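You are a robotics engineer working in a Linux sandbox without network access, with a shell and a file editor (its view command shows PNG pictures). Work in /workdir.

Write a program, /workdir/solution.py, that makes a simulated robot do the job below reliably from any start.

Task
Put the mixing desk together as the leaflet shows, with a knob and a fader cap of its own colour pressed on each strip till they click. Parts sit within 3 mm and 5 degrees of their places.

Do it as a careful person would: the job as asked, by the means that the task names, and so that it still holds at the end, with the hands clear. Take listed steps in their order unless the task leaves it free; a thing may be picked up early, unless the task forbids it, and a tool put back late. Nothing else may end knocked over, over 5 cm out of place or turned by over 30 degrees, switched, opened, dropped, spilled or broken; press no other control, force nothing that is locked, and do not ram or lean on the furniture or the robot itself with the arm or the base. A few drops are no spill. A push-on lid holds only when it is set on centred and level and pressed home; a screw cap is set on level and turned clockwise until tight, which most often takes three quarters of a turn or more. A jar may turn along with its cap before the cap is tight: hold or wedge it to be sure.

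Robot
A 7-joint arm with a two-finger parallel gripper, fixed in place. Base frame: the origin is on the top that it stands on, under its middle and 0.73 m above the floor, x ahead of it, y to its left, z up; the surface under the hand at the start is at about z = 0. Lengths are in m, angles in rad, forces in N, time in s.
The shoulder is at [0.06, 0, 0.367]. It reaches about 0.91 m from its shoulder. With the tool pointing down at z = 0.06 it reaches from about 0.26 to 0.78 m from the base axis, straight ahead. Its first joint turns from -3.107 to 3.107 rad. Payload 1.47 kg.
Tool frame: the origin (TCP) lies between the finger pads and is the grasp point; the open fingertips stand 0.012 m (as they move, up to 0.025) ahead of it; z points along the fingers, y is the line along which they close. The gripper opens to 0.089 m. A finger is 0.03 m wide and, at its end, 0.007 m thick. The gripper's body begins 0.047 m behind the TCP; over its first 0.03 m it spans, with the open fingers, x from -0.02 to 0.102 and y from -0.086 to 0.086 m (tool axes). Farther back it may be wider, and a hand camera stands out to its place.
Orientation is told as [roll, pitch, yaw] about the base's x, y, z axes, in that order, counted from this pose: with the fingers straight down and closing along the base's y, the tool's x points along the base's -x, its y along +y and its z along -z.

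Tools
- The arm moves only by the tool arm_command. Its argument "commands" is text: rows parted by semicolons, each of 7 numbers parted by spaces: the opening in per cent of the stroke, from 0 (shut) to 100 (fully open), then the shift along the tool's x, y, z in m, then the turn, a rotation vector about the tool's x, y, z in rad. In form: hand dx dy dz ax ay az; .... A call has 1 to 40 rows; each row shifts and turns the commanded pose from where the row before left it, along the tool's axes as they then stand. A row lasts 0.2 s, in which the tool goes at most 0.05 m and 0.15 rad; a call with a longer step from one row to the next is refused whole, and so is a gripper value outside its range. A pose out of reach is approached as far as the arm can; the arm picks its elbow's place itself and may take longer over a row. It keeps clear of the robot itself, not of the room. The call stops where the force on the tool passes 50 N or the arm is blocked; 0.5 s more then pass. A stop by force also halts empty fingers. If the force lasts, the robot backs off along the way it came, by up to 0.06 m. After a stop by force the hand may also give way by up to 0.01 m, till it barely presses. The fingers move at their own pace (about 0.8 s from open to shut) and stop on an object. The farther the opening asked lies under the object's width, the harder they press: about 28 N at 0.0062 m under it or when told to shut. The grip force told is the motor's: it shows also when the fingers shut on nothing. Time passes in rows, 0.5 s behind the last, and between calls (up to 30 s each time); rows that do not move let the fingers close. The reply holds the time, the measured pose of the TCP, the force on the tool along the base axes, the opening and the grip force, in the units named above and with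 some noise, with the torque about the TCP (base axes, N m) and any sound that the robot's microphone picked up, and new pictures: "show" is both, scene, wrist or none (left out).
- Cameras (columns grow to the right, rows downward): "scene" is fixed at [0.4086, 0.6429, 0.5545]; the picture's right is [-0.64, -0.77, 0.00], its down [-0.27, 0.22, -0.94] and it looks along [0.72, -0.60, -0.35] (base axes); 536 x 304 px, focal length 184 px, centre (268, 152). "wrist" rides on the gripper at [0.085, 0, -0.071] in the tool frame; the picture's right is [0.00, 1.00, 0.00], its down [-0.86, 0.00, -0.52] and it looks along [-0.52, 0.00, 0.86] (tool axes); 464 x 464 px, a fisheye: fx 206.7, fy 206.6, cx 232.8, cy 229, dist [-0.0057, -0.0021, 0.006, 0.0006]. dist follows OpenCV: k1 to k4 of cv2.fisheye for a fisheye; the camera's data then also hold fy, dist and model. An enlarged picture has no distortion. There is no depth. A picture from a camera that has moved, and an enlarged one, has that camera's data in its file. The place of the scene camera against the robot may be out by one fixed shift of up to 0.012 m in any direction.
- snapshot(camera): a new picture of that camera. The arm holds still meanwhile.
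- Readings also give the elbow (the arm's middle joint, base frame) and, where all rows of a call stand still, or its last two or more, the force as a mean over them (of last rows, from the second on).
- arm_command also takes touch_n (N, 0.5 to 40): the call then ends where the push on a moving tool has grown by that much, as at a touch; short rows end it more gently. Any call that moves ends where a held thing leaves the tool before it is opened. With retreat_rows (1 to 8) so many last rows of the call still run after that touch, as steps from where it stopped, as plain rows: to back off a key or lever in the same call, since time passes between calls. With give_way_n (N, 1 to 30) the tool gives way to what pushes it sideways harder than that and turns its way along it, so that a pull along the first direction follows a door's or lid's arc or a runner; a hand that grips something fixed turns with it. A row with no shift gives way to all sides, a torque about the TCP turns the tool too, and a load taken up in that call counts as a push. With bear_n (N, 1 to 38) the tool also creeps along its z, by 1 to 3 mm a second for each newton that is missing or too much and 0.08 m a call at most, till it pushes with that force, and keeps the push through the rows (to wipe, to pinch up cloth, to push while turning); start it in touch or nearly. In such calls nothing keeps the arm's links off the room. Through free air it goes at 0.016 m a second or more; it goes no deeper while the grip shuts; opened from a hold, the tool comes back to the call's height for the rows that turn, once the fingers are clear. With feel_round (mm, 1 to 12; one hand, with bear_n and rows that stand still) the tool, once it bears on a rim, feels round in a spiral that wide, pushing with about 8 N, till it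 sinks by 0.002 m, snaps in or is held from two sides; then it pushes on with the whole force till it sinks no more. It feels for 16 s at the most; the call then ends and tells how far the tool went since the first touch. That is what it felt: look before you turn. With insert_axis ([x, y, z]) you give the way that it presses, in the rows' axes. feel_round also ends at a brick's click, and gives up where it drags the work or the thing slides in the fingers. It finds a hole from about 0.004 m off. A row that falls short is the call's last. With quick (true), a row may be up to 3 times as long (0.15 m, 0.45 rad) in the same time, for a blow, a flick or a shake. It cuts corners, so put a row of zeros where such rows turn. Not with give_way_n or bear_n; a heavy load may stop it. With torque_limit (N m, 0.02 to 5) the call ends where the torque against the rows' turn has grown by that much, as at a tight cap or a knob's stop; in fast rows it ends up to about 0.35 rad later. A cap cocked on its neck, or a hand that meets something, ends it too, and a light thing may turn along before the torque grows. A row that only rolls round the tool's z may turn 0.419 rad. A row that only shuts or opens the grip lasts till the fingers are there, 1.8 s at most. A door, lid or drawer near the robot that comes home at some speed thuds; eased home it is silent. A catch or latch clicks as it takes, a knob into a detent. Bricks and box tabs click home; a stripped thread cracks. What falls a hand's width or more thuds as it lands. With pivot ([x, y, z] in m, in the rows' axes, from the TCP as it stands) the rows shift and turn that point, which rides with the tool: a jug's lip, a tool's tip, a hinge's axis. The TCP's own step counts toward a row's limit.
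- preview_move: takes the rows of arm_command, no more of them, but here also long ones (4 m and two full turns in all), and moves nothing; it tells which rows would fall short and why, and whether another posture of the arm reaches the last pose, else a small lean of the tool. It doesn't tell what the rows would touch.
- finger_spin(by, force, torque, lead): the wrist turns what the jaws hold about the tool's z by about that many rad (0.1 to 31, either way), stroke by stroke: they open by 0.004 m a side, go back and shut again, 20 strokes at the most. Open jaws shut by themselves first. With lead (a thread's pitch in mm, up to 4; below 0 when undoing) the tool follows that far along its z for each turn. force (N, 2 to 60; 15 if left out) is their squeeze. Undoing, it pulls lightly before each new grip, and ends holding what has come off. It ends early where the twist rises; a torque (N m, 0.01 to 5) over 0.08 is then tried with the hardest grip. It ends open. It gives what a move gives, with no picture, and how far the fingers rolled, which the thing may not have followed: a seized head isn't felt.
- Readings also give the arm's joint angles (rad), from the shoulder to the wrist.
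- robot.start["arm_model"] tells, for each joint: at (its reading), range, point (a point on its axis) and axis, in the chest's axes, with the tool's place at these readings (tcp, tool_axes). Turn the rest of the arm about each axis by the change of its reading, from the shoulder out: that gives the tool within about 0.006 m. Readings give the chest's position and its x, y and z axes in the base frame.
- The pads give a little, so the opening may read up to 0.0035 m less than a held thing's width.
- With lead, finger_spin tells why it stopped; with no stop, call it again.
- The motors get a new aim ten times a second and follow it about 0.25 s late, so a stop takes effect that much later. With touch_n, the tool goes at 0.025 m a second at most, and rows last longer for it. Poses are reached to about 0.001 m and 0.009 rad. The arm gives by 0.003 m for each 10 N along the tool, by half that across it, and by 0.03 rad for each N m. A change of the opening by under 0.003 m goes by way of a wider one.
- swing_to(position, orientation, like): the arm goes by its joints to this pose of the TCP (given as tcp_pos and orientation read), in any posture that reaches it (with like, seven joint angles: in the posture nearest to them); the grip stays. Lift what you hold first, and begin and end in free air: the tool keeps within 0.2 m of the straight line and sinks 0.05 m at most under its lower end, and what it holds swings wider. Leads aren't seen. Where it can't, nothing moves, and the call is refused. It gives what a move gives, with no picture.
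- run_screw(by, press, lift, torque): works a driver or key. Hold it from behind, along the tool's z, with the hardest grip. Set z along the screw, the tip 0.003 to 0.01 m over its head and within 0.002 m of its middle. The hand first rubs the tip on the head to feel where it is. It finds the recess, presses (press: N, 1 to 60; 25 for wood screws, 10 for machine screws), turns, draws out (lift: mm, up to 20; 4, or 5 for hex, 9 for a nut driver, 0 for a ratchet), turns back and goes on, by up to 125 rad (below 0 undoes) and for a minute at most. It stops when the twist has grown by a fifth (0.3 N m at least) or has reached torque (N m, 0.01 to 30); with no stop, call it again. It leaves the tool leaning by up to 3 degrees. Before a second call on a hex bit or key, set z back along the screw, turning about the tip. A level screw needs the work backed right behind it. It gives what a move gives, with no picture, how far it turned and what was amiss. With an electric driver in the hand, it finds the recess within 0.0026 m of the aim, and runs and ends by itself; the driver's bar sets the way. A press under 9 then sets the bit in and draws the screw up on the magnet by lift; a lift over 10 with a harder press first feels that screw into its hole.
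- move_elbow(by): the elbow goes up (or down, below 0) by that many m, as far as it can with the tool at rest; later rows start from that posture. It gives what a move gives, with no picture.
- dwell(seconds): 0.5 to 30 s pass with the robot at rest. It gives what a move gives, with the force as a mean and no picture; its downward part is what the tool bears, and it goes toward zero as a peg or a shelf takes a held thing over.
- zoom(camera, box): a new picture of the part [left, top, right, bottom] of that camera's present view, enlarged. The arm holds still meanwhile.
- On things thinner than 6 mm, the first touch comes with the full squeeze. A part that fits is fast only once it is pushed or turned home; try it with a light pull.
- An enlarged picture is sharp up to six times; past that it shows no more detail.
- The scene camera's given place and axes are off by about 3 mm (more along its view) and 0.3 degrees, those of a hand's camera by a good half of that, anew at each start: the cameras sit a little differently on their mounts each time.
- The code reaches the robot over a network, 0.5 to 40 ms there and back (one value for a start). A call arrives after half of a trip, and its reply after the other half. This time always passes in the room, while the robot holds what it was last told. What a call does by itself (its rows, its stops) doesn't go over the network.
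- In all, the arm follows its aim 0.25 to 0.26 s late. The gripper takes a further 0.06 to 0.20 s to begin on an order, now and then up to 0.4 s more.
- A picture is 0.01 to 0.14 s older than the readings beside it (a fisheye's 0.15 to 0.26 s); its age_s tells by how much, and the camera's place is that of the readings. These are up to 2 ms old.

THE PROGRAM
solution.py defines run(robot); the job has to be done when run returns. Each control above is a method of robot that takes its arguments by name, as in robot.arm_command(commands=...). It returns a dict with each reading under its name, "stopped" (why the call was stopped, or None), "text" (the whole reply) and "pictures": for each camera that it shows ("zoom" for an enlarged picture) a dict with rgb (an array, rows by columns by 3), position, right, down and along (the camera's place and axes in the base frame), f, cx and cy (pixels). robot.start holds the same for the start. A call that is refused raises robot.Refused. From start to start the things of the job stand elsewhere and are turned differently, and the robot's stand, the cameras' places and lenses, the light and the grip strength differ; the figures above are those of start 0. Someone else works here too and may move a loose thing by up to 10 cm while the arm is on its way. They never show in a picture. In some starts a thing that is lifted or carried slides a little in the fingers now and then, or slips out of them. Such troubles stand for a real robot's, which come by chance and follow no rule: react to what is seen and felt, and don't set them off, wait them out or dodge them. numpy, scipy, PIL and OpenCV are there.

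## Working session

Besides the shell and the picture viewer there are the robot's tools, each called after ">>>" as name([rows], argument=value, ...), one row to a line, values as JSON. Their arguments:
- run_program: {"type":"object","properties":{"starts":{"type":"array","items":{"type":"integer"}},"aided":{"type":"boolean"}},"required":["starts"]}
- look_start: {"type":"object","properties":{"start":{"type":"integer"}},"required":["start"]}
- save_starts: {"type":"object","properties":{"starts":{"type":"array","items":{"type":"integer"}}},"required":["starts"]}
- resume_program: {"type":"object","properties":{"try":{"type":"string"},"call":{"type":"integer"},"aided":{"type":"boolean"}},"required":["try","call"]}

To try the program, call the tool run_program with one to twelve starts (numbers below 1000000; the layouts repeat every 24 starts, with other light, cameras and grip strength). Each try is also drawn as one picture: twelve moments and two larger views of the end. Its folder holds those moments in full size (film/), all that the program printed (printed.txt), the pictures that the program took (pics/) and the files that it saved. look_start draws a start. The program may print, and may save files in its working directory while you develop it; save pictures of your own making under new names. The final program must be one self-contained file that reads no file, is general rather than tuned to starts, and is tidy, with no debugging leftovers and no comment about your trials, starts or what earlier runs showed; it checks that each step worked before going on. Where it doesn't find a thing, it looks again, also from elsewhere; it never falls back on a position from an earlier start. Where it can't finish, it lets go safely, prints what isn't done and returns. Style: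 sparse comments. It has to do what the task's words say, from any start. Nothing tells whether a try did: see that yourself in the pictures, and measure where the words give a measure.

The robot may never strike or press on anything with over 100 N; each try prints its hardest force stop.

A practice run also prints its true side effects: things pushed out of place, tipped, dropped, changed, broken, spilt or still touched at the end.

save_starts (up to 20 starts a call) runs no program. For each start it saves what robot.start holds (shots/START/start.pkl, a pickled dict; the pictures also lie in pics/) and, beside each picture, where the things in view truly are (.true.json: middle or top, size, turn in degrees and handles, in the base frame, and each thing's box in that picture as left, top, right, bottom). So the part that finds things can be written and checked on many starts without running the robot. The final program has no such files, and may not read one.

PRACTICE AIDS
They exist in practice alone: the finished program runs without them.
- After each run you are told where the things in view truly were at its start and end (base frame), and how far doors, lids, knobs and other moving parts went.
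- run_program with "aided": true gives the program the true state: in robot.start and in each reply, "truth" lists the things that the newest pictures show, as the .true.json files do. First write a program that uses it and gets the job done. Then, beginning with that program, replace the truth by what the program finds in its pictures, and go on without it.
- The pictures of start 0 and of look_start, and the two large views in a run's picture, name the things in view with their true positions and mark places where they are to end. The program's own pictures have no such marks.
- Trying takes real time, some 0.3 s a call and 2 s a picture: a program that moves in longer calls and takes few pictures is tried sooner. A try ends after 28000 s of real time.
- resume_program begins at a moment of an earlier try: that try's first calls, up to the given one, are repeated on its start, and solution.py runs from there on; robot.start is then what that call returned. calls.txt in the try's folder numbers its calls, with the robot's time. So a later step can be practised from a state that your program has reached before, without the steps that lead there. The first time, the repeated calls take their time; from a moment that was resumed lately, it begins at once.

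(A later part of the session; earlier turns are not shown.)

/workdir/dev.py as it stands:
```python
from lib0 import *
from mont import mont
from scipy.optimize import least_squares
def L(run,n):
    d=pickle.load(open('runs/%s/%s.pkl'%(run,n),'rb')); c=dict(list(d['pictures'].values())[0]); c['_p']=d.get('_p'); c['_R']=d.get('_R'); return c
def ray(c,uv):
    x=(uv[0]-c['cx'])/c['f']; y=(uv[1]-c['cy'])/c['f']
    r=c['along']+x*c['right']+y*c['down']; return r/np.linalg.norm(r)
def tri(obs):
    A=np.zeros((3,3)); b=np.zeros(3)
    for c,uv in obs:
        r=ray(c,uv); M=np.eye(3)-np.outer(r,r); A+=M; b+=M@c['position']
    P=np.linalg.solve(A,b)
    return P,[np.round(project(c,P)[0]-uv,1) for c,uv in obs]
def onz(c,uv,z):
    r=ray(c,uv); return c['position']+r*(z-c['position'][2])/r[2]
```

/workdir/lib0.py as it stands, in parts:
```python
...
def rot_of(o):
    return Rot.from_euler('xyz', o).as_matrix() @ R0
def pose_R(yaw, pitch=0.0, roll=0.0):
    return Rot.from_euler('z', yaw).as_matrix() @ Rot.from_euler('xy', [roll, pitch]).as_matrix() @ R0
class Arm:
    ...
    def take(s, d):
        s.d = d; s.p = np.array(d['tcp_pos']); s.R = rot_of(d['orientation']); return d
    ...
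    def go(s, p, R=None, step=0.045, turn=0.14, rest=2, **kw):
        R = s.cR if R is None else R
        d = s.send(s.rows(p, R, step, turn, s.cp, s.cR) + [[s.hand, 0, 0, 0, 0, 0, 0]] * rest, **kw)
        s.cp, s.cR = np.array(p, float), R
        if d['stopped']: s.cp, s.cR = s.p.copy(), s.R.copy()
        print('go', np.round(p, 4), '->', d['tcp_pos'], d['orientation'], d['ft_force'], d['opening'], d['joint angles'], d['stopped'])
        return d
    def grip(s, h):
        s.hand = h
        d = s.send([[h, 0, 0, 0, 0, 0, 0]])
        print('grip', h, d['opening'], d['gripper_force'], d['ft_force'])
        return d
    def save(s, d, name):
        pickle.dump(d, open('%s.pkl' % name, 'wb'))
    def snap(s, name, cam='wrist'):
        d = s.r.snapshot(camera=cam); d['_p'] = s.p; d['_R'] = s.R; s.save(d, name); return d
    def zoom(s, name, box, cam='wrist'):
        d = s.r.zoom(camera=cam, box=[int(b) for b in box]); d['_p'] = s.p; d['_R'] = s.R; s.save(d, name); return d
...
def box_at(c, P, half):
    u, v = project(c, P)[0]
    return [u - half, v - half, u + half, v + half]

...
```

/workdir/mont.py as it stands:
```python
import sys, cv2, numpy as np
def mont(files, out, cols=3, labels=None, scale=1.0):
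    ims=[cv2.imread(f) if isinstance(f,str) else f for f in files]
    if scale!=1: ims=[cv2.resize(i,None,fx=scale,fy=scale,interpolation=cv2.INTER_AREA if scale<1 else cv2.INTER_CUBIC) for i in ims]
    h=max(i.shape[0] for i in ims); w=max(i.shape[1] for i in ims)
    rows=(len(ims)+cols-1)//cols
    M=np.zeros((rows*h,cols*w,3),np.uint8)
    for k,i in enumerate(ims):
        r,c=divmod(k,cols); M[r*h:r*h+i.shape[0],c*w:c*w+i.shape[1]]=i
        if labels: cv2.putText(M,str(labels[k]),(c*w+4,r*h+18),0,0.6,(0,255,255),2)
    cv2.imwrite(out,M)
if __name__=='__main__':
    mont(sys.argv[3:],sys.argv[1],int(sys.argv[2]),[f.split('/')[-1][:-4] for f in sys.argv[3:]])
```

```bash
cd /workdir; python3 - <<'E'
from dev import *
import os
np.set_printoptions(precision=4,suppress=True)
for s in range(8):
    d=pickle.load(open(f'shots/{s}/start.pkl','rb')); c=d['pictures']['wrist']; R=rot_of(d['orientation'])
    print(R.T@(c['position']-d['tcp_pos']),R.T@c['along'],R.T@c['right'],c['f'],c['cx'],c['cy'],c['dist'])
d=pickle.load(open('runs/005_start20/s0.pkl','rb')); print([k for k in d], d['text'])
E
cat > e3.py <<'E'
def txt(d):
    print('   ', ' | '.join(l for l in d['text'].split('\n') if not l.startswith(('joint', 'elbow', 'chest'))))
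def truth(d, n):
    for t in d.get('truth', []):
        if t['name'] == n: print('    T', t)
def run(robot):
    a = Arm(robot)
    R = pose_R(np.pi)
    a.go([a.p[0], a.p[1], 0.30])
    a.go([0.55, -0.25, 0.30], pose_R(np.pi/2))
    a.go([0.662, -0.165, 0.10], R)
    for h in (100, 80, 62, 50, 38, 25, 12, 0):
        a.grip(h)
        a.go([0.662, -0.165, 0.042], R)
        d = a.go([0.662, -0.165, 0.015], R, step=0.002, touch_n=4, rest=0); txt(d)
        d = robot.dwell(seconds=0.5); a.take(d); txt(d)
        d = a.go([0.662, -0.165, 0.05], R)
    a.grip(70)
    a.go([0.62, -0.165, 0.12], R)
    a.go([0.505, 0.045, 0.12], R)
    a.go([0.505, 0.045, 0.057], R)
    a.snap('g0')
    txt(a.grip(0))
    a.snap('g1')
    a.go([0.505, 0.045, 0.11], R)
    d = a.snap('g2'); truth(d, 'yellow channel strip')
    a.go([0.53, -0.264, 0.11], R)
    a.go([0.53, -0.264, 0.092], R)
    d = a.snap('g3'); truth(d, 'yellow channel strip')
    for z in np.arange(0.089, 0.055, -0.002):
        d = a.go([0.53, -0.264, z], R); txt(d)
        if abs(d['ft_force'][2]) > 35: break
    d = a.snap('g4'); truth(d, 'yellow channel strip')
    txt(a.grip(62))
    a.go([0.53, -0.264, 0.12], R)
    d = a.snap('g5'); truth(d, 'yellow channel strip')
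E
cat lib0.py e3.py > solution.py
```

```text
[ 0.0859  0.0002 -0.0711] [-0.5169  0.0023  0.856 ] [ 0.002   1.     -0.0015] 206.7 232.8 229.0 [-0.0057 -0.0021  0.006   0.0006]
[ 0.0845  0.0007 -0.071 ] [-0.5176 -0.0013  0.8556] [-0.0007  1.      0.001 ] 206.7 232.8 229.0 [-0.0057 -0.0021  0.006   0.0006]
[ 0.0848  0.0005 -0.0711] [-0.5166  0.0017  0.8562] [ 0.0003  1.     -0.0018] 206.7 232.8 229.0 [-0.0057 -0.0021  0.006   0.0006]
[ 0.0851  0.001  -0.0714] [-0.5165 -0.0012  0.8563] [-0.0013  1.      0.0007] 206.7 232.8 229.0 [-0.0057 -0.0021  0.006   0.0006]
[ 0.085  -0.0008 -0.0712] [-0.5168 -0.0004  0.8561] [-0.0001  1.      0.0004] 206.7 232.8 229.0 [-0.0057 -0.0021  0.006   0.0006]
[ 0.0849 -0.0002 -0.0711] [-0.5163 -0.0006  0.8564] [-0.0005  1.      0.0005] 206.7 232.8 229.0 [-0.0057 -0.0021  0.006   0.0006]
[ 0.0846 -0.0006 -0.0711] [-0.5178 -0.0004  0.8555] [-0.0005  1.      0.0002] 206.7 232.8 229.0 [-0.0057 -0.0021  0.006   0.0006]
[ 0.0857 -0.0006 -0.0711] [-0.5171 -0.0014  0.856 ] [0.0001 1.     0.0017] 206.7 232.8 229.0 [-0.0057 -0.0021  0.006   0.0006]
['stopped', 'text', 'taken', 'truth', 'pictures', '_p', '_R'] taken
```

>>> run_program(starts=[20], aided=true)

```text
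start 20: the program ran to its end; ended at 94 s after 76 calls; force stops 0; side effects: none; picture: runs/006_start20/film.png
truly, at the start (base frame, m): blue channel strip middle [0.505, -0.46, 0.032], turned 90.0 degrees; green channel strip middle [0.505, -0.375, 0.032], turned 90.0 degrees; yellow channel strip middle [0.505, 0.045, 0.032], turned 90.0 degrees; red channel strip middle [0.505, 0.13, 0.032], turned 90.0 degrees; yellow gain knob middle [0.662, -0.375, 0.02], turned 90.0 degrees; red gain knob middle [0.662, -0.435, 0.02], turned 90.0 degrees; blue gain knob middle [0.662, -0.255, 0.02], turned 90.0 degrees; green gain knob middle [0.662, -0.315, 0.02], turned 90.0 degrees; yellow fader cap middle [0.662, 0.105, 0.02], turned 90.0 degrees; red fader cap middle [0.662, 0.045, 0.02], turned 90.0 degrees; blue fader cap middle [0.662, -0.015, 0.02], turned 90.0 degrees; green fader cap middle [0.662, -0.075, 0.02], turned 90.0 degrees; small mixing desk frame middle [0.53, -0.165, 0.028], turned 90.0 degrees; mixer kit board middle [0.55, -0.165, 0.006], turned 90.0 degrees; mixing desk leaflet middle [0.263, -0.271, 0.133], turned 92.0 degrees
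truly, at the end (base frame, m): blue channel strip middle [0.505, -0.46, 0.032], turned 90.0 degrees; green channel strip middle [0.505, -0.375, 0.032], turned 90.0 degrees; yellow channel strip middle [0.531, -0.265, 0.044], turned 90.0 degrees; red channel strip middle [0.505, 0.13, 0.032], turned 90.0 degrees; yellow gain knob middle [0.662, -0.375, 0.02], turned 90.0 degrees; red gain knob middle [0.662, -0.435, 0.02], turned 90.0 degrees; blue gain knob middle [0.662, -0.255, 0.02], turned 90.0 degrees; green gain knob middle [0.662, -0.315, 0.02], turned 90.0 degrees; blue fader cap middle [0.662, -0.015, 0.02], turned 90.0 degrees; green fader cap middle [0.662, -0.075, 0.02], turned 90.0 degrees; small mixing desk frame middle [0.53, -0.165, 0.028], turned 90.0 degrees; mixer kit board middle [0.55, -0.165, 0.006], turned 90.0 degrees; mixing desk leaflet middle [0.263, -0.271, 0.133], turned 92.0 degrees

    time: 85.6 | tcp_pos: [0.5301, -0.2642, 0.0712] | orientation: [-0.002, 0.0, 3.138] | ft_force: [-2.8, 2.6, 9.6] | mean force: [-3.02, 2.56, 10.35] | ft_torque: [0.04, 0.09, 0.15] | opening: 0.0441 | gripper_force: 27.9
go [ 0.53  -0.264  0.063] -> [0.5302, -0.2644, 0.0712] [-0.002, 0.0, 3.14] [-5.7, 3.9, 14.8] 0.0441 [-0.511, 0.646, -0.002, 1.944, 0.005, 0.55, -0.515] None
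    time: 86.7 | tcp_pos: [0.5302, -0.2644, 0.0712] | orientation: [-0.002, 0.0, 3.14] | ft_force: [-5.7, 3.9, 14.8] | mean force: [-5.06, 3.45, 14.54] | ft_torque: [0.04, 0.33, 0.07] | opening: 0.0441 | gripper_force: 27.9
go [ 0.53  -0.264  0.061] -> [0.5304, -0.2647, 0.0712] [-0.002, 0.001, 3.142] [-6.5, 3.5, 18.0] 0.0441 [-0.511, 0.648, -0.002, 1.944, 0.005, 0.55, -0.515] None
    time: 87.8 | tcp_pos: [0.5304, -0.2647, 0.0712] | orientation: [-0.002, 0.001, 3.142] | ft_force: [-6.5, 3.5, 18.0] | mean force: [-7.03, 4.65, 18.84] | ft_torque: [0.04, -0.02, 0.25] | opening: 0.0441 | gripper_force: 27.7
go [ 0.53  -0.264  0.059] -> [0.5305, -0.2648, 0.0712] [-0.002, 0.002, -3.142] [-8.9, 6.1, 22.7] 0.0441 [-0.511, 0.648, 0.0, 1.944, 0.005, 0.55, -0.517] None
    time: 89.0 | tcp_pos: [0.5305, -0.2648, 0.0712] | orientation: [-0.002, 0.002, -3.142] | ft_force: [-8.9, 6.1, 22.7] | mean force: [-9.48, 5.87, 23.03] | ft_torque: [0.08, 0.23, 0.22] | opening: 0.0441 | gripper_force: 27.8
go [ 0.53  -0.264  0.057] -> [0.5309, -0.265, 0.0702] [-0.002, 0.002, 3.142] [-9.1, 6.4, 24.1] 0.0441 [-0.513, 0.651, 0.0, 1.941, 0.005, 0.55, -0.517] None
    time: 90.1 | tcp_pos: [0.5309, -0.265, 0.0702] | orientation: [-0.002, 0.002, 3.142] | ft_force: [-9.1, 6.4, 24.1] | mean force: [-9.52, 6.37, 24.47] | ft_torque: [0.17, 0.18, 0.11] | opening: 0.0441 | gripper_force: 27.7
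    T {'name': 'yellow channel strip', 'centre': [0.531, -0.265, 0.044], 'size': [0.044, 0.132, 0.042], 'yaw': 90.0, 'tilt': 0, 'foot_top_z': [0.023, 0.065]}
grip 62 0.0555 0.1 [-0.2, -1.0, 0.1]
    time: 92.1 | tcp_pos: [0.5308, -0.2649, 0.0702] | orientation: [-0.002, 0.002, 3.142] | ft_force: [-0.2, -1.0, 0.1] | mean force: [-0.16, 0.27, 0.36] | ft_torque: [0.01, 0.02, 0.06] | opening: 0.0555 | gripper_force: 0.1
go [ 0.53  -0.264  0.12 ] -> [0.5287, -0.2638, 0.1217] [-0.002, 0.002, 3.142] [-0.1, 0.3, 0.7] 0.0555 [-0.513, 0.525, -0.002, 1.965, 0.005, 0.649, -0.518] None
    T {'name': 'yellow channel strip', 'centre': [0.531, -0.265, 0.044], 'size': [0.044, 0.132, 0.042], 'yaw': 90.0, 'tilt': 0, 'foot_top_z': [0.023, 0.065]}
```

```bash
cd /workdir; cut -c1-260 runs/006_start20/printed.txt | grep -v '^go' ; python3 -c "
from dev import *
N=['g%d'%i for i in range(6)]
mont([L('006_start20',n)['rgb'][:,:,::-1] for n in N],'v/a.png',3,N)"
```

```text
grip 100 0.0887 0.1 [-0.3, -0.3, 0.6]
    time: 12.9 | tcp_pos: [0.6618, -0.1653, 0.0233] | orientation: [0.0, -0.002, 3.142] | ft_force: [-0.8, -0.3, -0.6] | ft_torque: [-0.01, -0.04, 0.0] | opening: 0.0887 | gripper_force: 0.1 | stopped in row 12: the force on the tool changed by as much as was 
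    time: 13.9 | tcp_pos: [0.6618, -0.1653, 0.0234] | orientation: [-0.002, -0.002, -3.142] | ft_force: [0.0, -0.6, -0.2] | mean force: [-0.2, 0.41, 0.3] | ft_torque: [-0.04, -0.01, 0.02] | opening: 0.0887 | gripper_force: 0.1
grip 80 0.0705 0.2 [-0.7, 0.2, -0.3]
    time: 19.6 | tcp_pos: [0.6626, -0.1657, 0.0294] | orientation: [0.0, 0.003, -3.142] | ft_force: [0.2, 0.3, 0.5] | ft_torque: [0.0, 0.03, -0.02] | opening: 0.0705 | gripper_force: 0.1 | stopped in row 9: the force on the tool changed by as much as was asked
    time: 20.6 | tcp_pos: [0.6625, -0.1657, 0.0294] | orientation: [0.0, 0.003, -3.142] | ft_force: [0.2, -0.3, 0.6] | mean force: [0.08, -0.11, 0.39] | ft_torque: [0.0, 0.01, 0.02] | opening: 0.0705 | gripper_force: 0.2
grip 62 0.0546 0.0 [0.3, 0.1, 0.5]
    time: 25.9 | tcp_pos: [0.6609, -0.1647, 0.0331] | orientation: [0.0, -0.002, -3.141] | ft_force: [-0.7, 0.5, 0.3] | ft_torque: [0.0, 0.02, 0.01] | opening: 0.0546 | gripper_force: 0.1 | stopped in row 7: the force on the tool changed by as much as was aske
    time: 27.0 | tcp_pos: [0.6609, -0.1647, 0.0331] | orientation: [0.0, 0.0, -3.141] | ft_force: [-0.3, 0.4, -0.5] | mean force: [-0.26, 0.25, 0.21] | ft_torque: [-0.04, -0.01, -0.03] | opening: 0.0546 | gripper_force: 0.0
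grip 50 0.0449 0.1 [-0.5, -1.4, 0.3]
    time: 31.9 | tcp_pos: [0.6627, -0.1649, 0.0345] | orientation: [0.0, 0.0, -3.141] | ft_force: [0.0, 0.5, -0.4] | ft_torque: [0.0, -0.01, -0.02] | opening: 0.0449 | gripper_force: 0.0 | stopped in row 6: the force on the tool changed by as much as was asked
    time: 32.9 | tcp_pos: [0.6627, -0.1649, 0.0345] | orientation: [0.0, 0.0, -3.14] | ft_force: [-0.2, 0.3, -0.6] | mean force: [0.17, -0.09, -0.02] | ft_torque: [-0.02, -0.01, 0.01] | opening: 0.0449 | gripper_force: 0.1
grip 38 0.0341 0.1 [-0.2, -0.6, 0.9]
    time: 37.8 | tcp_pos: [0.6619, -0.1644, 0.0356] | orientation: [0.0, 0.0, -3.141] | ft_force: [0.8, 0.6, 0.4] | ft_torque: [0.0, -0.02, -0.02] | opening: 0.0341 | gripper_force: 0.0 | stopped in row 6: the force on the tool changed by as much as was asked;
    time: 38.8 | tcp_pos: [0.6618, -0.1644, 0.0356] | orientation: [-0.002, 0.0, -3.141] | ft_force: [-0.5, 0.2, 0.7] | mean force: [-0.14, -0.21, -0.01] | ft_torque: [0.01, 0.01, 0.05] | opening: 0.0341 | gripper_force: 0.1
grip 25 0.0222 0.1 [0.1, -0.4, 0.1]
    time: 43.7 | tcp_pos: [0.6612, -0.1655, 0.0363] | orientation: [0.0, 0.0, -3.141] | ft_force: [0.2, 0.3, 0.2] | ft_torque: [0.03, -0.04, -0.03] | opening: 0.0222 | gripper_force: 0.0 | stopped in row 6: the force on the tool changed by as much as was asked
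    time: 44.8 | tcp_pos: [0.6613, -0.1655, 0.0363] | orientation: [0.0, 0.0, -3.141] | ft_force: [0.3, -0.4, 0.5] | mean force: [-0.22, -0.11, 0.46] | ft_torque: [-0.01, 0.01, -0.03] | opening: 0.0222 | gripper_force: 0.1
grip 12 0.0109 0.1 [-0.1, 0.6, 0.6]
    time: 49.8 | tcp_pos: [0.6625, -0.1642, 0.0362] | orientation: [0.0, 0.0, -3.141] | ft_force: [-0.2, 0.3, 0.4] | ft_torque: [-0.02, 0.01, -0.01] | opening: 0.0109 | gripper_force: 0.0 | stopped in row 5: the force on the tool changed by as much as was aske
    time: 50.8 | tcp_pos: [0.6625, -0.1642, 0.0362] | orientation: [-0.002, 0.0, -3.141] | ft_force: [-0.3, 0.3, 0.0] | mean force: [-0.29, -0.06, 0.11] | ft_torque: [0.01, 0.03, -0.01] | opening: 0.0109 | gripper_force: 0.0
grip 0 0.0 22.4 [-0.7, 0.9, -1.0]
    time: 55.9 | tcp_pos: [0.6625, -0.1647, 0.0353] | orientation: [0.0, 0.0, -3.141] | ft_force: [-0.6, 0.1, 0.7] | ft_torque: [-0.02, 0.01, 0.0] | opening: 0.0 | gripper_force: 22.6 | stopped in row 6: the force on the tool changed by as much as was asked; t
    time: 56.9 | tcp_pos: [0.6624, -0.1647, 0.0353] | orientation: [0.0, 0.0, -3.141] | ft_force: [-0.1, -1.1, 0.4] | mean force: [0.31, -0.12, 0.04] | ft_torque: [0.02, 0.0, -0.01] | opening: 0.0 | gripper_force: 22.3
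grip 70 0.0624 0.0 [1.2, -0.1, 0.2]
grip 0 0.0441 28.1 [-1.1, -0.5, 0.7]
    time: 65.9 | tcp_pos: [0.5047, 0.0449, 0.0591] | orientation: [0.0, 0.0, -3.141] | ft_force: [-1.1, -0.5, 0.7] | mean force: [0.23, 0.02, 0.18] | ft_torque: [0.01, -0.1, -0.02] | opening: 0.0441 | gripper_force: 28.1
    T {'name': 'yellow channel strip', 'centre': [0.505, 0.046, 0.085], 'size': [0.044, 0.132, 0.042], 'yaw': 90.0, 'tilt': 0, 'foot_top_z': [0.064, 0.106]}
    T {'name': 'yellow channel strip', 'centre': [0.529, -0.265, 0.067], 'size': [0.044, 0.132, 0.042], 'yaw': 90.0, 'tilt': 0, 'foot_top_z': [0.046, 0.088]}
    time: 72.0 | tcp_pos: [0.5288, -0.2638, 0.0906] | orientation: [-0.002, 0.0, 3.136] | ft_force: [0.0, 0.5, -2.3] | mean force: [-0.07, -0.32, -1.57] | ft_torque: [0.0, 0.03, -0.01] | opening: 0.0441 | gripper_force: 27.3
    time: 73.1 | tcp_pos: [0.5287, -0.264, 0.088] | orientation: [-0.002, 0.0, 3.136] | ft_force: [0.2, 1.0, -1.9] | mean force: [0.08, -0.19, -1.86] | ft_torque: [-0.03, 0.0, 0.02] | opening: 0.0441 | gripper_force: 27.0
    time: 74.2 | tcp_pos: [0.5289, -0.2638, 0.0864] | orientation: [0.0, 0.0, 3.136] | ft_force: [0.3, -0.8, -1.4] | mean force: [0.19, -0.07, -1.11] | ft_torque: [-0.01, 0.02, 0.03] | opening: 0.0441 | gripper_force: 28.2
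    time: 75.3 | tcp_pos: [0.5292, -0.2637, 0.0843] | orientation: [-0.002, 0.0, 3.136] | ft_force: [0.5, 0.2, -1.8] | mean force: [0.48, -0.1, -1.25] | ft_torque: [-0.01, -0.03, 0.01] | opening: 0.0441 | gripper_force: 28.3
    time: 76.5 | tcp_pos: [0.53, -0.2639, 0.082] | orientation: [-0.002, 0.0, 3.136] | ft_force: [0.3, -0.4, -0.3] | mean force: [0.15, -0.6, -1.71] | ft_torque: [0.01, 0.05, 0.01] | opening: 0.0441 | gripper_force: 27.5
    time: 77.6 | tcp_pos: [0.5296, -0.2638, 0.0791] | orientation: [-0.002, 0.0, 3.136] | ft_force: [-0.1, 0.8, -0.9] | mean force: [-0.07, 0.01, -1.5] | ft_torque: [-0.01, 0.01, -0.02] | opening: 0.0441 | gripper_force: 27.5
    time: 78.7 | tcp_pos: [0.5297, -0.264, 0.0773] | orientation: [-0.002, 0.0, 3.136] | ft_force: [-0.2, -0.2, -1.4] | mean force: [0.06, 0.03, -1.27] | ft_torque: [0.03, 0.03, 0.01] | opening: 0.0441 | gripper_force: 26.9
    time: 79.9 | tcp_pos: [0.5292, -0.2642, 0.0752] | orientation: [-0.002, 0.0, 3.138] | ft_force: [0.7, 0.8, -1.6] | mean force: [-0.22, 0.59, -1.3] | ft_torque: [0.04, -0.02, 0.03] | opening: 0.0441 | gripper_force: 27.4
    time: 81.0 | tcp_pos: [0.5304, -0.2643, 0.0737] | orientation: [-0.002, 0.001, 3.136] | ft_force: [0.1, -0.2, -0.7] | mean force: [-0.36, -0.04, -1.35] | ft_torque: [0.0, 0.0, -0.03] | opening: 0.0441 | gripper_force: 27.8
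    time: 82.2 | tcp_pos: [0.53, -0.2639, 0.0713] | orientation: [-0.002, 0.001, 3.136] | ft_force: [-0.9, -0.4, -0.4] | mean force: [-0.12, -0.24, -1.58] | ft_torque: [-0.02, -0.04, 0.0] | opening: 0.0441 | gripper_force: 27.6
    time: 83.3 | tcp_pos: [0.5301, -0.264, 0.0712] | orientation: [0.0, 0.001, 3.136] | ft_force: [-0.5, 0.6, 1.5] | mean force: [-0.83, 0.39, 2.16] | ft_torque: [-0.03, -0.08, 0.02] | opening: 0.0441 | gripper_force: 27.8
    time: 84.4 | tcp_pos: [0.5301, -0.2641, 0.0712] | orientation: [0.0, 0.001, 3.136] | ft_force: [-2.1, 0.6, 5.8] | mean force: [-1.06, 1.3, 6.22] | ft_torque: [0.04, 0.01, 0.0] | opening: 0.0441 | gripper_force: 27.9
    time: 85.6 | tcp_pos: [0.5301, -0.2642, 0.0712] | orientation: [-0.002, 0.0, 3.138] | ft_force: [-2.8, 2.6, 9.6] | mean force: [-3.02, 2.56, 10.35] | ft_torque: [0.04, 0.09, 0.15] | opening: 0.0441 | gripper_force: 27.9
    time: 86.7 | tcp_pos: [0.5302, -0.2644, 0.0712] | orientation: [-0.002, 0.0, 3.14] | ft_force: [-5.7, 3.9, 14.8] | mean force: [-5.06, 3.45, 14.54] | ft_torque: [0.04, 0.33, 0.07] | opening: 0.0441 | gripper_force: 27.9
    time: 87.8 | tcp_pos: [0.5304, -0.2647, 0.0712] | orientation: [-0.002, 0.001, 3.142] | ft_force: [-6.5, 3.5, 18.0] | mean force: [-7.03, 4.65, 18.84] | ft_torque: [0.04, -0.02, 0.25] | opening: 0.0441 | gripper_force: 27.7
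    time: 89.0 | tcp_pos: [0.5305, -0.2648, 0.0712] | orientation: [-0.002, 0.002, -3.142] | ft_force: [-8.9, 6.1, 22.7] | mean force: [-9.48, 5.87, 23.03] | ft_torque: [0.08, 0.23, 0.22] | opening: 0.0441 | gripper_force: 27.8
    time: 90.1 | tcp_pos: [0.5309, -0.265, 0.0702] | orientation: [-0.002, 0.002, 3.142] | ft_force: [-9.1, 6.4, 24.1] | mean force: [-9.52, 6.37, 24.47] | ft_torque: [0.17, 0.18, 0.11] | opening: 0.0441 | gripper_force: 27.7
    T {'name': 'yellow channel strip', 'centre': [0.531, -0.265, 0.044], 'size': [0.044, 0.132, 0.042], 'yaw': 90.0, 'tilt': 0, 'foot_top_z': [0.023, 0.065]}
grip 62 0.0555 0.1 [-0.2, -1.0, 0.1]
    time: 92.1 | tcp_pos: [0.5308, -0.2649, 0.0702] | orientation: [-0.002, 0.002, 3.142] | ft_force: [-0.2, -1.0, 0.1] | mean force: [-0.16, 0.27, 0.36] | ft_torque: [0.01, 0.02, 0.06] | opening: 0.0555 | gripper_force: 0.1
    T {'name': 'yellow channel strip', 'centre': [0.531, -0.265, 0.044], 'size': [0.044, 0.132, 0.042], 'yaw': 90.0, 'tilt': 0, 'foot_top_z': [0.023, 0.065]}
```

View /workdir/v/a.png

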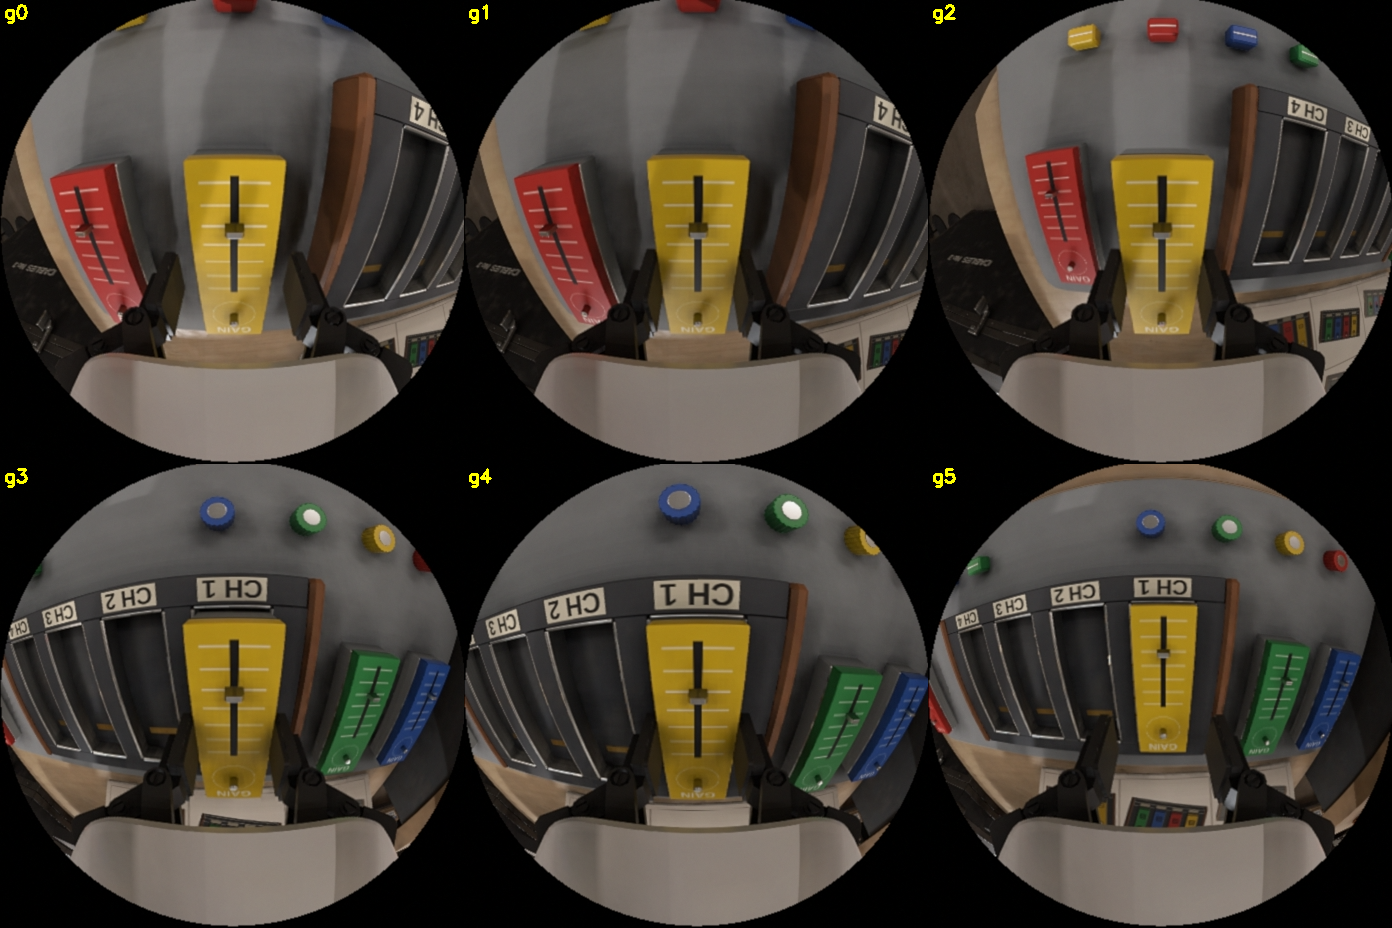

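```bash
cd /workdir; cat > e4.py <<'E'
def txt(d):
    print('   ', ' | '.join(l for l in d['text'].split('\n') if not l.startswith(('joint', 'elbow', 'chest'))))
def truth(d, n):
    for t in d.get('truth', []):
        if t['name'] == n: print('    T', t)
def run(robot):
    a = Arm(robot); a.hand = 62
    R = pose_R(np.pi)
    a.go([0.56, -0.264, 0.10], R)
    d = a.snap('h0'); c = d['pictures']['wrist']; box = box_at(c, [0.6085, -0.264, 0.041], 50)
    k = 0
    for dp in [(0,0,0)]*2 + [(0.0003,0,0)]*6 + [(0,0.0003,0)]*6 + [(-0.0003,0,0)]*4 + [(0,0,0.0003)]*4:
        a.go(a.cp + dp)
        z = robot.zoom(camera='wrist', box=[int(b) for b in box]); z['_p'] = a.p; z['_R'] = a.R; z['_c'] = a.cp; a.save(z, 'm%d' % k); k += 1
    for name, src, dst in [('yellow gain knob', [0.662, -0.375], [0.531 - 0.038, -0.265]), ('yellow fader cap', [0.662, 0.105], [0.531 + 0.034, -0.265])]:
        a.hand = 50
        a.go([*src, 0.11], R)
        a.go([*src, 0.041], R)
        txt(a.grip(0))
        a.go([*src, 0.11], R)
        d = a.snap(name[7] + '1'); truth(d, name)
        a.zoom(name[7] + '2', box_at(d['pictures']['wrist'], a.p + [0, 0, -0.02], 45))
        a.go([*dst, 0.11], R)
        a.go([*dst, 0.099], R)
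        d = a.snap(name[7] + '3'); truth(d, name)
        a.zoom(name[7] + '4', box_at(d['pictures']['wrist'], a.p + [0, 0, -0.025], 45))
        for z in np.arange(0.096, 0.070, -0.001):
            d = a.go([*dst, z], R); txt(d)
            if abs(d['ft_force'][2]) > 30: break
        d = a.snap(name[7] + '5'); truth(d, name)
        txt(a.grip(45))
        a.go([*dst, 0.12], R)
        d = a.snap(name[7] + '6'); truth(d, name); truth(d, 'yellow channel strip')
E
cat lib0.py e4.py > solution.py; tail -3 runs/006_start20/calls.txt
```

```text
74 92.1 s arm_command
75 93.5 s arm_command
76 93.5 s snapshot
```

>>> resume_program(try="006_start20", call=75, aided=true)

```text
start 20: the program ran to its end; ended at 203 s after 122 calls; force stops 0; side effects: none; picture: runs/007_start20/film.png
truly, at the start (base frame, m): blue channel strip middle [0.505, -0.46, 0.032], turned 90.0 degrees; green channel strip middle [0.505, -0.375, 0.032], turned 90.0 degrees; yellow channel strip middle [0.505, 0.045, 0.032], turned 90.0 degrees; red channel strip middle [0.505, 0.13, 0.032], turned 90.0 degrees; yellow gain knob middle [0.662, -0.375, 0.02], turned 90.0 degrees; red gain knob middle [0.662, -0.435, 0.02], turned 90.0 degrees; blue gain knob middle [0.662, -0.255, 0.02], turned 90.0 degrees; green gain knob middle [0.662, -0.315, 0.02], turned 90.0 degrees; yellow fader cap middle [0.662, 0.105, 0.02], turned 90.0 degrees; red fader cap middle [0.662, 0.045, 0.02], turned 90.0 degrees; blue fader cap middle [0.662, -0.015, 0.02], turned 90.0 degrees; green fader cap middle [0.662, -0.075, 0.02], turned 90.0 degrees; small mixing desk frame middle [0.53, -0.165, 0.028], turned 90.0 degrees; mixer kit board middle [0.55, -0.165, 0.006], turned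 90.0 degrees; mixing desk leaflet middle [0.263, -0.271, 0.133], turned 92.0 degrees
truly, at the end (base frame, m): blue channel strip middle [0.505, -0.46, 0.032], turned 90.0 degrees; green channel strip middle [0.505, -0.375, 0.032], turned 90.0 degrees; yellow channel strip middle [0.531, -0.264, 0.044], turned 90.0 degrees; red channel strip middle [0.505, 0.13, 0.032], turned 90.0 degrees; yellow gain knob middle [0.493, -0.264, 0.065], turned 90.0 degrees; red gain knob middle [0.662, -0.435, 0.02], turned 90.0 degrees; blue gain knob middle [0.662, -0.255, 0.02], turned 90.0 degrees; green gain knob middle [0.662, -0.315, 0.02], turned 90.0 degrees; red fader cap middle [0.662, 0.045, 0.02], turned 90.0 degrees; blue fader cap middle [0.662, -0.015, 0.02], turned 90.0 degrees; green fader cap middle [0.662, -0.075, 0.02], turned 90.0 degrees; small mixing desk frame middle [0.53, -0.165, 0.028], turned 90.0 degrees; mixer kit board middle [0.55, -0.165, 0.006], turned 90.0 degrees; mixing desk leaflet middle [0.263, -0.271, 0.133], turned 92.0 degrees
0.16, 0.24, 0.03] | opening: 0.0 | gripper_force: 22.3
go [ 0.565 -0.265  0.079] -> [0.5661, -0.2655, 0.0893] [0.0, -0.003, 3.14] [-9.4, 6.1, 23.5] 0.0 [-0.482, 0.686, 0.0, 1.801, 0.0, 0.658, -0.48] None
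    time: 194.5 | tcp_pos: [0.5661, -0.2655, 0.0893] | orientation: [0.0, -0.003, 3.14] | ft_force: [-9.4, 6.1, 23.5] | mean force: [-9.83, 6.39, 23.52] | ft_torque: [0.12, 0.28, 0.0] | opening: 0.0 | gripper_force: 22.2
go [ 0.565 -0.265  0.078] -> [0.5661, -0.2655, 0.0893] [0.0, -0.003, 3.14] [-10.9, 6.6, 26.1] 0.0 [-0.482, 0.688, 0.0, 1.799, 0.0, 0.658, -0.48] None
    time: 195.6 | tcp_pos: [0.5661, -0.2655, 0.0893] | orientation: [0.0, -0.003, 3.14] | ft_force: [-10.9, 6.6, 26.1] | mean force: [-10.97, 6.75, 25.0] | ft_torque: [0.15, 0.29, -0.01] | opening: 0.0 | gripper_force: 21.9
go [ 0.565 -0.265  0.077] -> [0.5663, -0.2654, 0.0891] [0.0, -0.003, 3.14] [-9.8, 7.7, 25.0] 0.0 [-0.482, 0.688, 0.0, 1.799, 0.0, 0.658, -0.48] None
    time: 196.8 | tcp_pos: [0.5663, -0.2654, 0.0891] | orientation: [0.0, -0.003, 3.14] | ft_force: [-9.8, 7.7, 25.0] | mean force: [-10.85, 7.06, 25.69] | ft_torque: [0.17, 0.23, -0.01] | opening: 0.0 | gripper_force: 21.9
go [ 0.565 -0.265  0.076] -> [0.5663, -0.2654, 0.0891] [-0.002, -0.003, 3.14] [-12.0, 7.9, 27.0] 0.0 [-0.482, 0.688, 0.0, 1.799, 0.0, 0.66, -0.48] None
    time: 197.9 | tcp_pos: [0.5663, -0.2654, 0.0891] | orientation: [-0.002, -0.003, 3.14] | ft_force: [-12.0, 7.9, 27.0] | mean force: [-11.9, 7.27, 27.24] | ft_torque: [0.21, 0.32, -0.01] | opening: 0.0 | gripper_force: 22.4
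go [ 0.565 -0.265  0.075] -> [0.5664, -0.2654, 0.089] [-0.002, -0.003, 3.14] [-11.7, 8.0, 30.4] 0.0 [-0.482, 0.688, 0.0, 1.798, 0.0, 0.66, -0.48] None
    time: 199.0 | tcp_pos: [0.5664, -0.2654, 0.089] | orientation: [-0.002, -0.003, 3.14] | ft_force: [-11.7, 8.0, 30.4] | mean force: [-12.7, 7.85, 29.78] | ft_torque: [0.22, 0.31, -0.02] | opening: 0.0 | gripper_force: 22.0
grip 45 0.0399 0.0 [-0.3, 1.0, -0.4]
    time: 201.3 | tcp_pos: [0.5656, -0.2654, 0.0892] | orientation: [0.0, -0.002, 3.14] | ft_force: [-0.3, 1.0, -0.4] | mean force: [0.27, -0.04, 0.53] | ft_torque: [0.02, -0.01, 0.06] | opening: 0.0399 | gripper_force: 0.0
go [ 0.565 -0.265  0.12 ] -> [0.5648, -0.2642, 0.118] [0.0, -0.002, 3.14] [0.7, -0.8, -0.7] 0.0399 [-0.48, 0.62, -0.002, 1.815, 0.0, 0.709, -0.478] None
    T {'name': 'yellow channel strip', 'centre': [0.531, -0.264, 0.044], 'size': [0.044, 0.132, 0.042], 'yaw': 90.0, 'tilt': 0, 'foot_top_z': [0.023, 0.065]}
```

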